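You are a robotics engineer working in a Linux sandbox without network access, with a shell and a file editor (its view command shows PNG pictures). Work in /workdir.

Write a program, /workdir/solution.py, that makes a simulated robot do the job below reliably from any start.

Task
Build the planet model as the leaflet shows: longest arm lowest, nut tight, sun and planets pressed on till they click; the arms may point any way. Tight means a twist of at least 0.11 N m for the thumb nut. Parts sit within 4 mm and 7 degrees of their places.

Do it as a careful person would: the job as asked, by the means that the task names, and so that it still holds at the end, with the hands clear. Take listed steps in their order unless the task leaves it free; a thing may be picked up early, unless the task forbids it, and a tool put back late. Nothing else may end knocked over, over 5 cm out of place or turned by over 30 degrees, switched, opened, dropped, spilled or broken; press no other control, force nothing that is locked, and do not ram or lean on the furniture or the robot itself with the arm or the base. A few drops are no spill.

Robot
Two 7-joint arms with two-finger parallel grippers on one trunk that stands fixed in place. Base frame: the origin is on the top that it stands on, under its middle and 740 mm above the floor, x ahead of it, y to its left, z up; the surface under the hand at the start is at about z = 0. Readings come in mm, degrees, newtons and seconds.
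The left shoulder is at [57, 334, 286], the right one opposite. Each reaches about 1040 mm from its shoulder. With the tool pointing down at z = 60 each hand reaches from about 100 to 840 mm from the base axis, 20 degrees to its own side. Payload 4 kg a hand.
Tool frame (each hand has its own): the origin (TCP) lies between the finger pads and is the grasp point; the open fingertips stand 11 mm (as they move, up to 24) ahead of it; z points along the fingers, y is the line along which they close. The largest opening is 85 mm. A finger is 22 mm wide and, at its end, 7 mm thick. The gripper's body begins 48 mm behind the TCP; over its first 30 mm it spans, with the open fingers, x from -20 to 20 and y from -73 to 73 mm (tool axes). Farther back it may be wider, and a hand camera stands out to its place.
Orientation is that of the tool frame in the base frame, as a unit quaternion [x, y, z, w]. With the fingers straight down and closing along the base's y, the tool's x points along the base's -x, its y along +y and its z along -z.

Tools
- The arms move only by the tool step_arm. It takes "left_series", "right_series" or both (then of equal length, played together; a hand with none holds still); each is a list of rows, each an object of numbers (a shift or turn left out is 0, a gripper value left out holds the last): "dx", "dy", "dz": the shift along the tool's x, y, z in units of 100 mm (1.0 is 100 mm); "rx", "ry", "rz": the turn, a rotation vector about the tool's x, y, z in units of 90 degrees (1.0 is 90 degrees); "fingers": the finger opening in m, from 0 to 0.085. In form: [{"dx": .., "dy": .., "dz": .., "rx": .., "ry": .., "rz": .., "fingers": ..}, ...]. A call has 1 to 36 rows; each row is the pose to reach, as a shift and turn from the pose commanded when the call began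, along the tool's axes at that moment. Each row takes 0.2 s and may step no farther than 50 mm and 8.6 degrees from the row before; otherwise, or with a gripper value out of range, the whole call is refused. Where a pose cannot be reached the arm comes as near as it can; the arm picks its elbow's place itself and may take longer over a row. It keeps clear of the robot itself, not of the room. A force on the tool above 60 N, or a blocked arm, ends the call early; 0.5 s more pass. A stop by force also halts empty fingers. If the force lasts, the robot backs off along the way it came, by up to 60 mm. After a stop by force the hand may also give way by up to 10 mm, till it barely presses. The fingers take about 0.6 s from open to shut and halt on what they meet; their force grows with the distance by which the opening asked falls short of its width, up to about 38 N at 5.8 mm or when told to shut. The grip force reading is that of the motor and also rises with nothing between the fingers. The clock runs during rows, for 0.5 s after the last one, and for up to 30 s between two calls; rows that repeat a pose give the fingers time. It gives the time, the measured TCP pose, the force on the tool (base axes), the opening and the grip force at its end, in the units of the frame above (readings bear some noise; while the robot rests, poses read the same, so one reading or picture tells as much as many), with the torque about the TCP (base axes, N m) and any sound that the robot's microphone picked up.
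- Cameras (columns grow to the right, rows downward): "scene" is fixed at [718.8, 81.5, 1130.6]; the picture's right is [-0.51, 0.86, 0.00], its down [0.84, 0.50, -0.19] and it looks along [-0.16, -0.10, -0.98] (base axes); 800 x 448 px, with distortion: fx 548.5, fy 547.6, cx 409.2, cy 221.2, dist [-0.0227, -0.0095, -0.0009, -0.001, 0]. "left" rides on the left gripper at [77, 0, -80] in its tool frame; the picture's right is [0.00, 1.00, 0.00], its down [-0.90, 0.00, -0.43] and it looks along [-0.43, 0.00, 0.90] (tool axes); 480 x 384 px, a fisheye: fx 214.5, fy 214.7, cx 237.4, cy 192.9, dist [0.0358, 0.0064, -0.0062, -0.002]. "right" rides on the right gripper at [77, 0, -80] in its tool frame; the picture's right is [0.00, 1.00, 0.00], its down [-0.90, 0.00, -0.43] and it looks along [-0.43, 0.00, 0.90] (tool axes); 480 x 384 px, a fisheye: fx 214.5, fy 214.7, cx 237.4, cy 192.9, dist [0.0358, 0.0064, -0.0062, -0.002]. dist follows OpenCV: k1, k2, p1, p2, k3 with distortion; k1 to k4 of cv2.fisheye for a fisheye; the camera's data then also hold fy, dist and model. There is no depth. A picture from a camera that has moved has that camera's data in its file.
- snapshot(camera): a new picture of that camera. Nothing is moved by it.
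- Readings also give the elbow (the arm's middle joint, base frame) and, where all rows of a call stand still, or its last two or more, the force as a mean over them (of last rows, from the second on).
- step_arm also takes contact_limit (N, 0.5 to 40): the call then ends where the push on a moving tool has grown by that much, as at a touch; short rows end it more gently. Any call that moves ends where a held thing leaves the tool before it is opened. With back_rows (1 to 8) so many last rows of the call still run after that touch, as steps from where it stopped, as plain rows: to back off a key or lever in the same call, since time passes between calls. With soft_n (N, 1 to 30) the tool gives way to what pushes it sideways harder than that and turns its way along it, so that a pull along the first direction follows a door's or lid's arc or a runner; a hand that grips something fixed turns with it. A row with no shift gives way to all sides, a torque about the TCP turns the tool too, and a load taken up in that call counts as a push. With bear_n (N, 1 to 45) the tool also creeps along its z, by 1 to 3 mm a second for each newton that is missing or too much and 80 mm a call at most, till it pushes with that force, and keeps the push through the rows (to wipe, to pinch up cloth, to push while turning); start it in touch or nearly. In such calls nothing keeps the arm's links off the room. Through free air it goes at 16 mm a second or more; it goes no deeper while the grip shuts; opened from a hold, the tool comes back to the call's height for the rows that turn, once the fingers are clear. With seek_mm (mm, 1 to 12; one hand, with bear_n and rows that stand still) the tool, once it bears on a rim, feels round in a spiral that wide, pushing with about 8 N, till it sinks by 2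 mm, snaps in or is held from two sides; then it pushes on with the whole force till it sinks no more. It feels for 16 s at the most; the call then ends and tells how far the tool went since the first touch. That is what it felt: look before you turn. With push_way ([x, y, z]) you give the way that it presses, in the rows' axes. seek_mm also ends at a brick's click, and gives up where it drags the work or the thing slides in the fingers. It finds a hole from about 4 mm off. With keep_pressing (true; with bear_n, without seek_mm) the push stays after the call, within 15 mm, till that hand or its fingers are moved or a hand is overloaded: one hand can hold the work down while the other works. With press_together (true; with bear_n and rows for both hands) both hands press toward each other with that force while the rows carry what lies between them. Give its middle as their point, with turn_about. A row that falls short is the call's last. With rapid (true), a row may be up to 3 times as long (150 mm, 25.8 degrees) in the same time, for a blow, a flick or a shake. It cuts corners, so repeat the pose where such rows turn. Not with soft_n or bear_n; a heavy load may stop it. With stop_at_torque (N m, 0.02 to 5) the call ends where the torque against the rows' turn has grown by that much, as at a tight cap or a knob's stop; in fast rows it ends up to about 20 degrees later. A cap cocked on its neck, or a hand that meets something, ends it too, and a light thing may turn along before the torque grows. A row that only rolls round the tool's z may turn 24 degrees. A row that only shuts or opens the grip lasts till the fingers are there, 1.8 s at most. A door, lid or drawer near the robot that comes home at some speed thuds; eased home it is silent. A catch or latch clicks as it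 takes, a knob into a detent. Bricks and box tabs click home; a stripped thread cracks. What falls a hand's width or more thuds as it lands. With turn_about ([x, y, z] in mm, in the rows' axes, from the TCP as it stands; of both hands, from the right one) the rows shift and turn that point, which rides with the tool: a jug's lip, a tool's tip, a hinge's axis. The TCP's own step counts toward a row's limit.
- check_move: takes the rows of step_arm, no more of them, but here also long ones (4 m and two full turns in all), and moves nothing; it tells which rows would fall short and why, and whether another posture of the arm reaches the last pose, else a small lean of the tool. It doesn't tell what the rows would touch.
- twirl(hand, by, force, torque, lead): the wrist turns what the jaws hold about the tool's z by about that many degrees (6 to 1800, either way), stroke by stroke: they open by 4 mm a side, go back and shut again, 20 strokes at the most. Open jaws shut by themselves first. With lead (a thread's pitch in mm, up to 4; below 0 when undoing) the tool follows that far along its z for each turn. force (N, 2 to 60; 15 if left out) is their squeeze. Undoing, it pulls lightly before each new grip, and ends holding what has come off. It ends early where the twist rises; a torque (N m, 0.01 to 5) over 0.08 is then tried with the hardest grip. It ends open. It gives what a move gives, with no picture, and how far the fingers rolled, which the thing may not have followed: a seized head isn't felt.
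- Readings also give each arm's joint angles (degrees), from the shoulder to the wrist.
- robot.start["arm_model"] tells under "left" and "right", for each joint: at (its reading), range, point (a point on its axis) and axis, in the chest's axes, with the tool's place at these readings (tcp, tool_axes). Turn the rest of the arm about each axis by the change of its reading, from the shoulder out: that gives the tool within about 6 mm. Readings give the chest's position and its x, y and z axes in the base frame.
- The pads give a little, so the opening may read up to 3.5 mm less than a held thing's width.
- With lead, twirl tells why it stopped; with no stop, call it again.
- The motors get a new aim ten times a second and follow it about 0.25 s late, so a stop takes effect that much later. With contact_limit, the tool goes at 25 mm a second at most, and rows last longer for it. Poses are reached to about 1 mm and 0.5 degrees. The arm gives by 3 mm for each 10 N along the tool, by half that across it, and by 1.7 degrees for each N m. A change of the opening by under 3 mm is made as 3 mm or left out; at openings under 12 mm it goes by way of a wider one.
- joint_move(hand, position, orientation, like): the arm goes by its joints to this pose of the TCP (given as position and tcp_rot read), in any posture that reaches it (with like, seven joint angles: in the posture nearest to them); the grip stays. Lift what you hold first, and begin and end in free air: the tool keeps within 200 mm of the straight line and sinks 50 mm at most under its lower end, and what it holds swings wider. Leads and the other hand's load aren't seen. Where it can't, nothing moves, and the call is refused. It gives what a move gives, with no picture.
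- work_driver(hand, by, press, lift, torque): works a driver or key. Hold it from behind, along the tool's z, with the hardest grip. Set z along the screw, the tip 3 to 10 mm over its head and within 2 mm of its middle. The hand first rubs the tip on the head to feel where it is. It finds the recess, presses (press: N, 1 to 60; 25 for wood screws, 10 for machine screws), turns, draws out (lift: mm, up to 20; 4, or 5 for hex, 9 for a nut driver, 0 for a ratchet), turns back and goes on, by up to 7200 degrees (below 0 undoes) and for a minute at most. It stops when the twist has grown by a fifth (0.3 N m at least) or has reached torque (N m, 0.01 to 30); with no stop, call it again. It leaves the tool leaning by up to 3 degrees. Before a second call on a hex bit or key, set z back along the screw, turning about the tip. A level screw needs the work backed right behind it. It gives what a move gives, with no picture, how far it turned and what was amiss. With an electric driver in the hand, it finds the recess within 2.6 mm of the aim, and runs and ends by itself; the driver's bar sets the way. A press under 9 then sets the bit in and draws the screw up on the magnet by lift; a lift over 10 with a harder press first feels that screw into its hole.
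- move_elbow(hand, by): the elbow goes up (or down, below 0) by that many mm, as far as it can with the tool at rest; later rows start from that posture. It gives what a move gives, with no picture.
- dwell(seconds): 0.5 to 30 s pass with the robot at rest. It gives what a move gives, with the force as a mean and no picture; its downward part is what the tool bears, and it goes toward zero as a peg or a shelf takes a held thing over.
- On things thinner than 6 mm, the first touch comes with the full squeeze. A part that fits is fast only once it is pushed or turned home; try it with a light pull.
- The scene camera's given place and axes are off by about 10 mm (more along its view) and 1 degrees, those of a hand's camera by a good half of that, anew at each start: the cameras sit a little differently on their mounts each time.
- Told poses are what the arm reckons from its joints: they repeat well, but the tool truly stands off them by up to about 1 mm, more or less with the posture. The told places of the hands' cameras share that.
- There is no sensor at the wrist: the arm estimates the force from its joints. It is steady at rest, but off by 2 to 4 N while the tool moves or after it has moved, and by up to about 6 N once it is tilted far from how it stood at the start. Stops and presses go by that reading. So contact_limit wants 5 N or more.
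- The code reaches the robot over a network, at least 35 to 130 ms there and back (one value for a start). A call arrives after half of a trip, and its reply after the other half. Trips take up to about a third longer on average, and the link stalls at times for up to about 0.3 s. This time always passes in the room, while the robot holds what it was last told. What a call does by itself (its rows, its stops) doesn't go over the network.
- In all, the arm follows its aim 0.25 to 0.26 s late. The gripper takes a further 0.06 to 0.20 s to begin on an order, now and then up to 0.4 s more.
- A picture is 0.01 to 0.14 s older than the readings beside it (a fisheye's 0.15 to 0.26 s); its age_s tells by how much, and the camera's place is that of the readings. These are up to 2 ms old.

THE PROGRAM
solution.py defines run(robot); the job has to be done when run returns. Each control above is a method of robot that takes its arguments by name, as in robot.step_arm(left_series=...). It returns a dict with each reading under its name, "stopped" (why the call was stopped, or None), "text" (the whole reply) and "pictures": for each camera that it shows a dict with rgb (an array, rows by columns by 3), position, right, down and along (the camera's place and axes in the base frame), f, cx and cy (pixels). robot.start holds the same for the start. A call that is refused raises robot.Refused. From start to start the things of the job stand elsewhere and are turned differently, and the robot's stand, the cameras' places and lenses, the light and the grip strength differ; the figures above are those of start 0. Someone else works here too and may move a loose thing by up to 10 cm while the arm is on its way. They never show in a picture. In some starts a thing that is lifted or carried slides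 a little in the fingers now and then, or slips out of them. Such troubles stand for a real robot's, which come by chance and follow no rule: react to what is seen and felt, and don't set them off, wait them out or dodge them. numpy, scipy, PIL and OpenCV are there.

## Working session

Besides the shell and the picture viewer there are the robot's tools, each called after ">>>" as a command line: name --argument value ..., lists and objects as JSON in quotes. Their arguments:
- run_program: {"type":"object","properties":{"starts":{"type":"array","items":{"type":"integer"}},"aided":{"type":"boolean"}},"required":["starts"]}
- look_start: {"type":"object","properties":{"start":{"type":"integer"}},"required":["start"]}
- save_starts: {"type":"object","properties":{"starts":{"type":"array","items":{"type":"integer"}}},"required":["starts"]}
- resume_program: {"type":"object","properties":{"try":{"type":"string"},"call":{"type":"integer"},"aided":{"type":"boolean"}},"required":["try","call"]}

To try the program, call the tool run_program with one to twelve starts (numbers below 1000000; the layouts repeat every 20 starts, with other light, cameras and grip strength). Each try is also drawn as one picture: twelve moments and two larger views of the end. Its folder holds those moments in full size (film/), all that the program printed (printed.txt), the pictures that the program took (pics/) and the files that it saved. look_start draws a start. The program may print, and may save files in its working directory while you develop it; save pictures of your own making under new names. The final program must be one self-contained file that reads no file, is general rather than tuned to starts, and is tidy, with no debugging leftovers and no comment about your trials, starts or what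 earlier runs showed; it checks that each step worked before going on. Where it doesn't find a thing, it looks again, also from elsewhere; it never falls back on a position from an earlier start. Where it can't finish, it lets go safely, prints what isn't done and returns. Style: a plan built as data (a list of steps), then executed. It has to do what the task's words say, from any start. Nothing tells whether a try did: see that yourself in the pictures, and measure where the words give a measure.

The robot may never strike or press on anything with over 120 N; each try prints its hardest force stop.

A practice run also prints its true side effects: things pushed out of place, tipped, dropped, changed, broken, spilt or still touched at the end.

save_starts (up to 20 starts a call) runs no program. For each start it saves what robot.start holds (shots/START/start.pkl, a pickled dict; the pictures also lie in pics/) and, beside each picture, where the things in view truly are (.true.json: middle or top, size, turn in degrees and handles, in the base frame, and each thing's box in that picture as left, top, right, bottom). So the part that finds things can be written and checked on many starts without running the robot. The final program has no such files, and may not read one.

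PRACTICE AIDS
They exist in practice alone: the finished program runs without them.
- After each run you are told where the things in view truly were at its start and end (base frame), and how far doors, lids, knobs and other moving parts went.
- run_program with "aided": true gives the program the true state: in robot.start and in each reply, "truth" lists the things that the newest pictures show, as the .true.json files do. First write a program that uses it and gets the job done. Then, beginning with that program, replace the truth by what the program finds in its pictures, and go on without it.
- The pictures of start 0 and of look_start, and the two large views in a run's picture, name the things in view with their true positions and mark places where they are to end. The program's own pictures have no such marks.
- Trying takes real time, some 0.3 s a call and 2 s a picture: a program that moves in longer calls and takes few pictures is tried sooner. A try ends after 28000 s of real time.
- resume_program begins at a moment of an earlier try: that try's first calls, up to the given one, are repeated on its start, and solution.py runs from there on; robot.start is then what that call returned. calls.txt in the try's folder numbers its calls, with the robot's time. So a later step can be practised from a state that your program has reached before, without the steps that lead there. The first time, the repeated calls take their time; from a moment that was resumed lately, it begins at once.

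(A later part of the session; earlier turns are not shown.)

View /tmp/m.png

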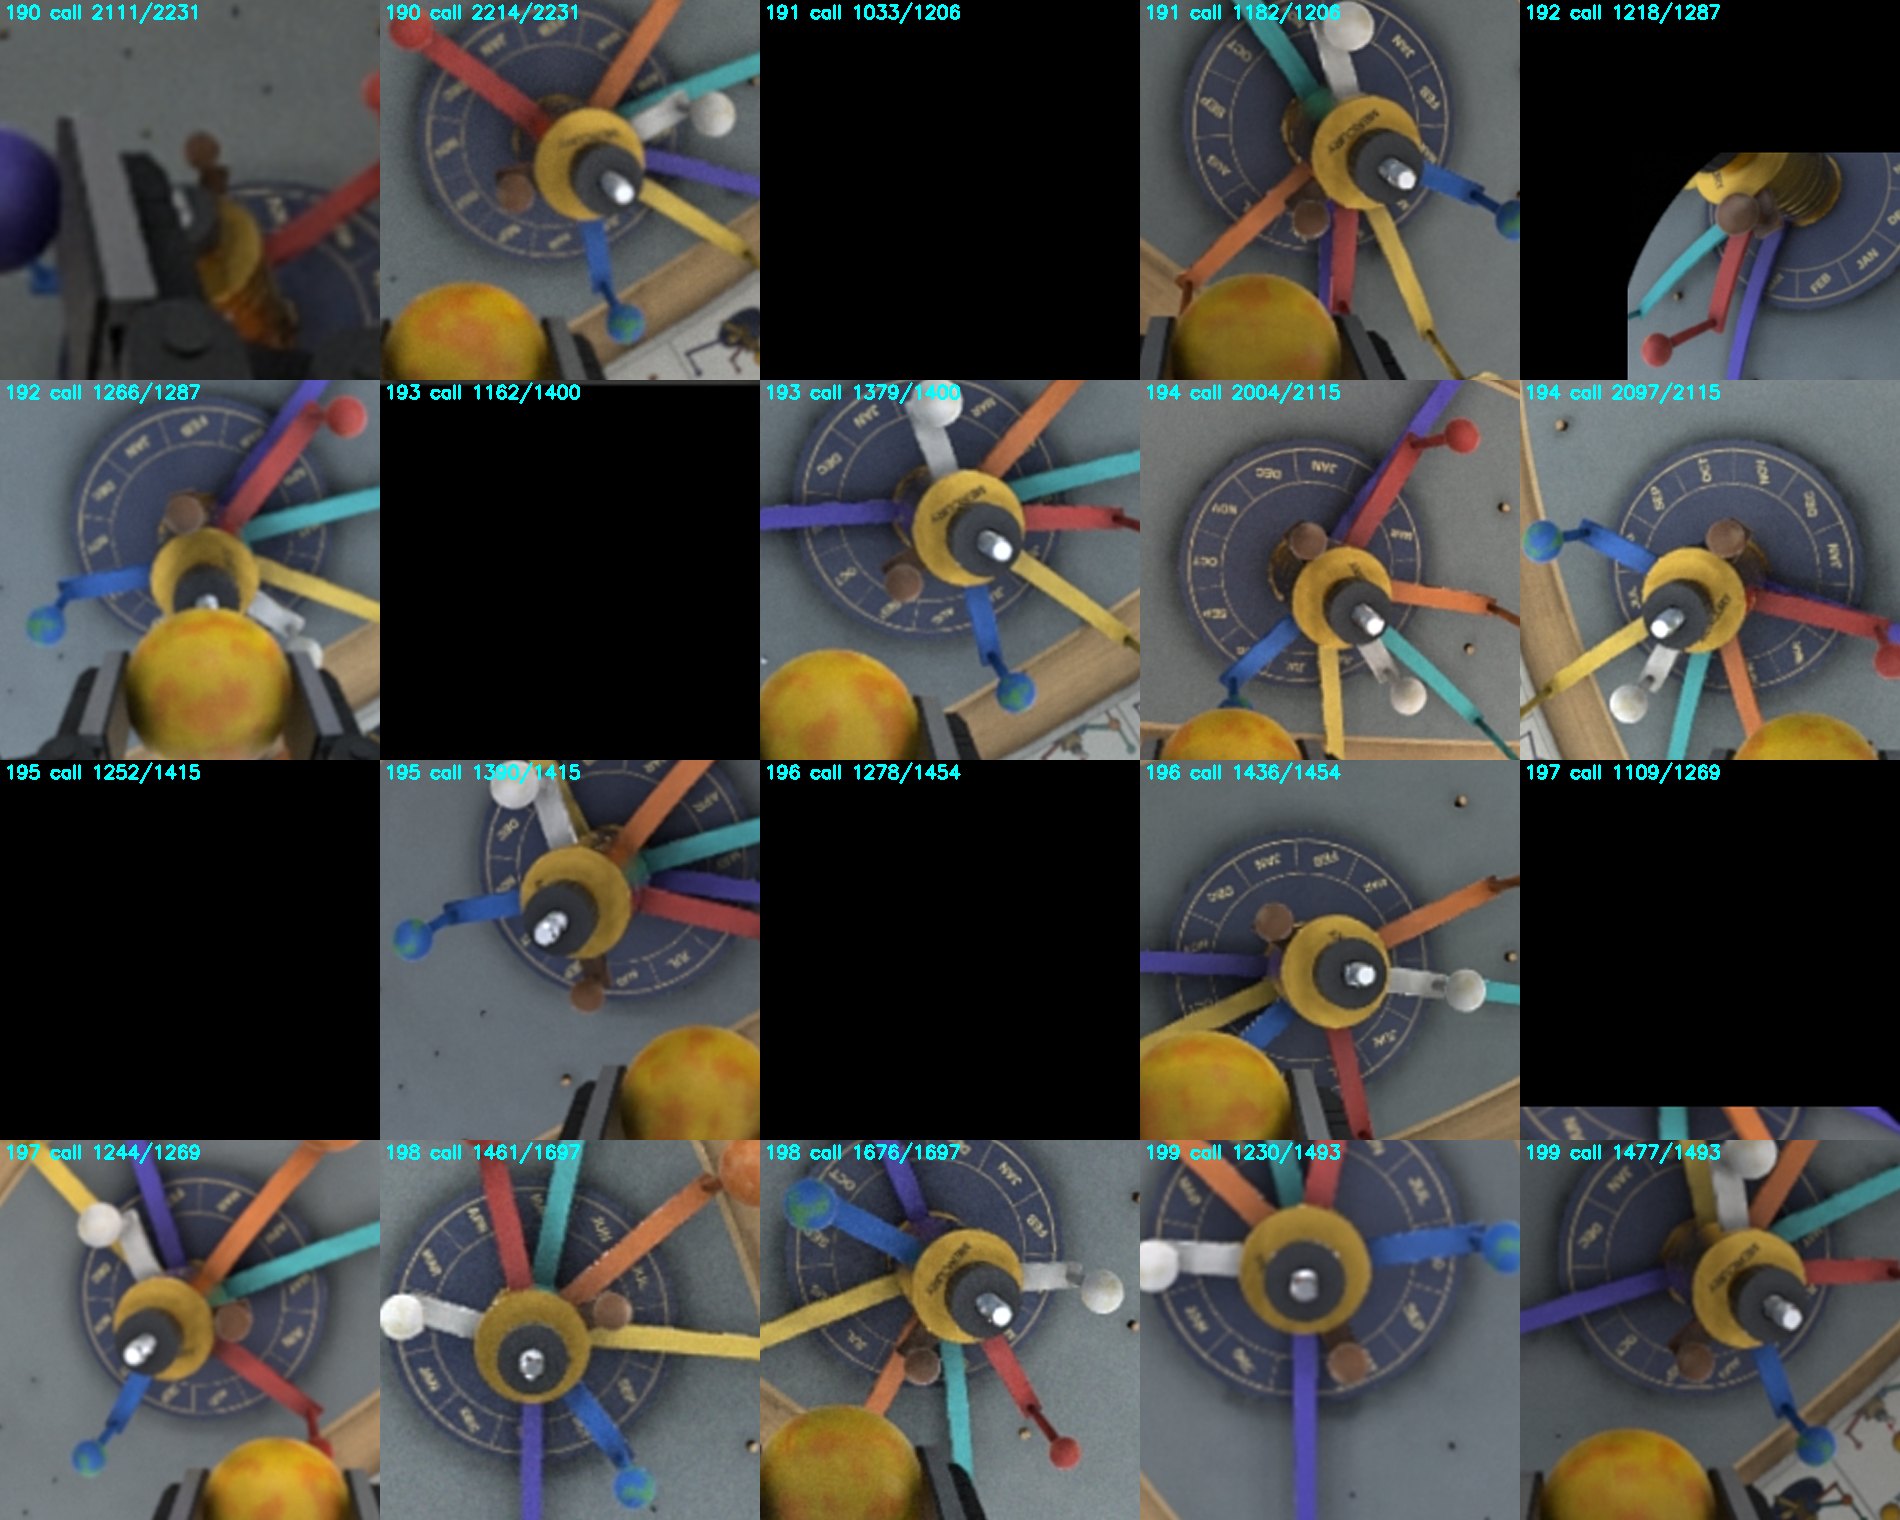

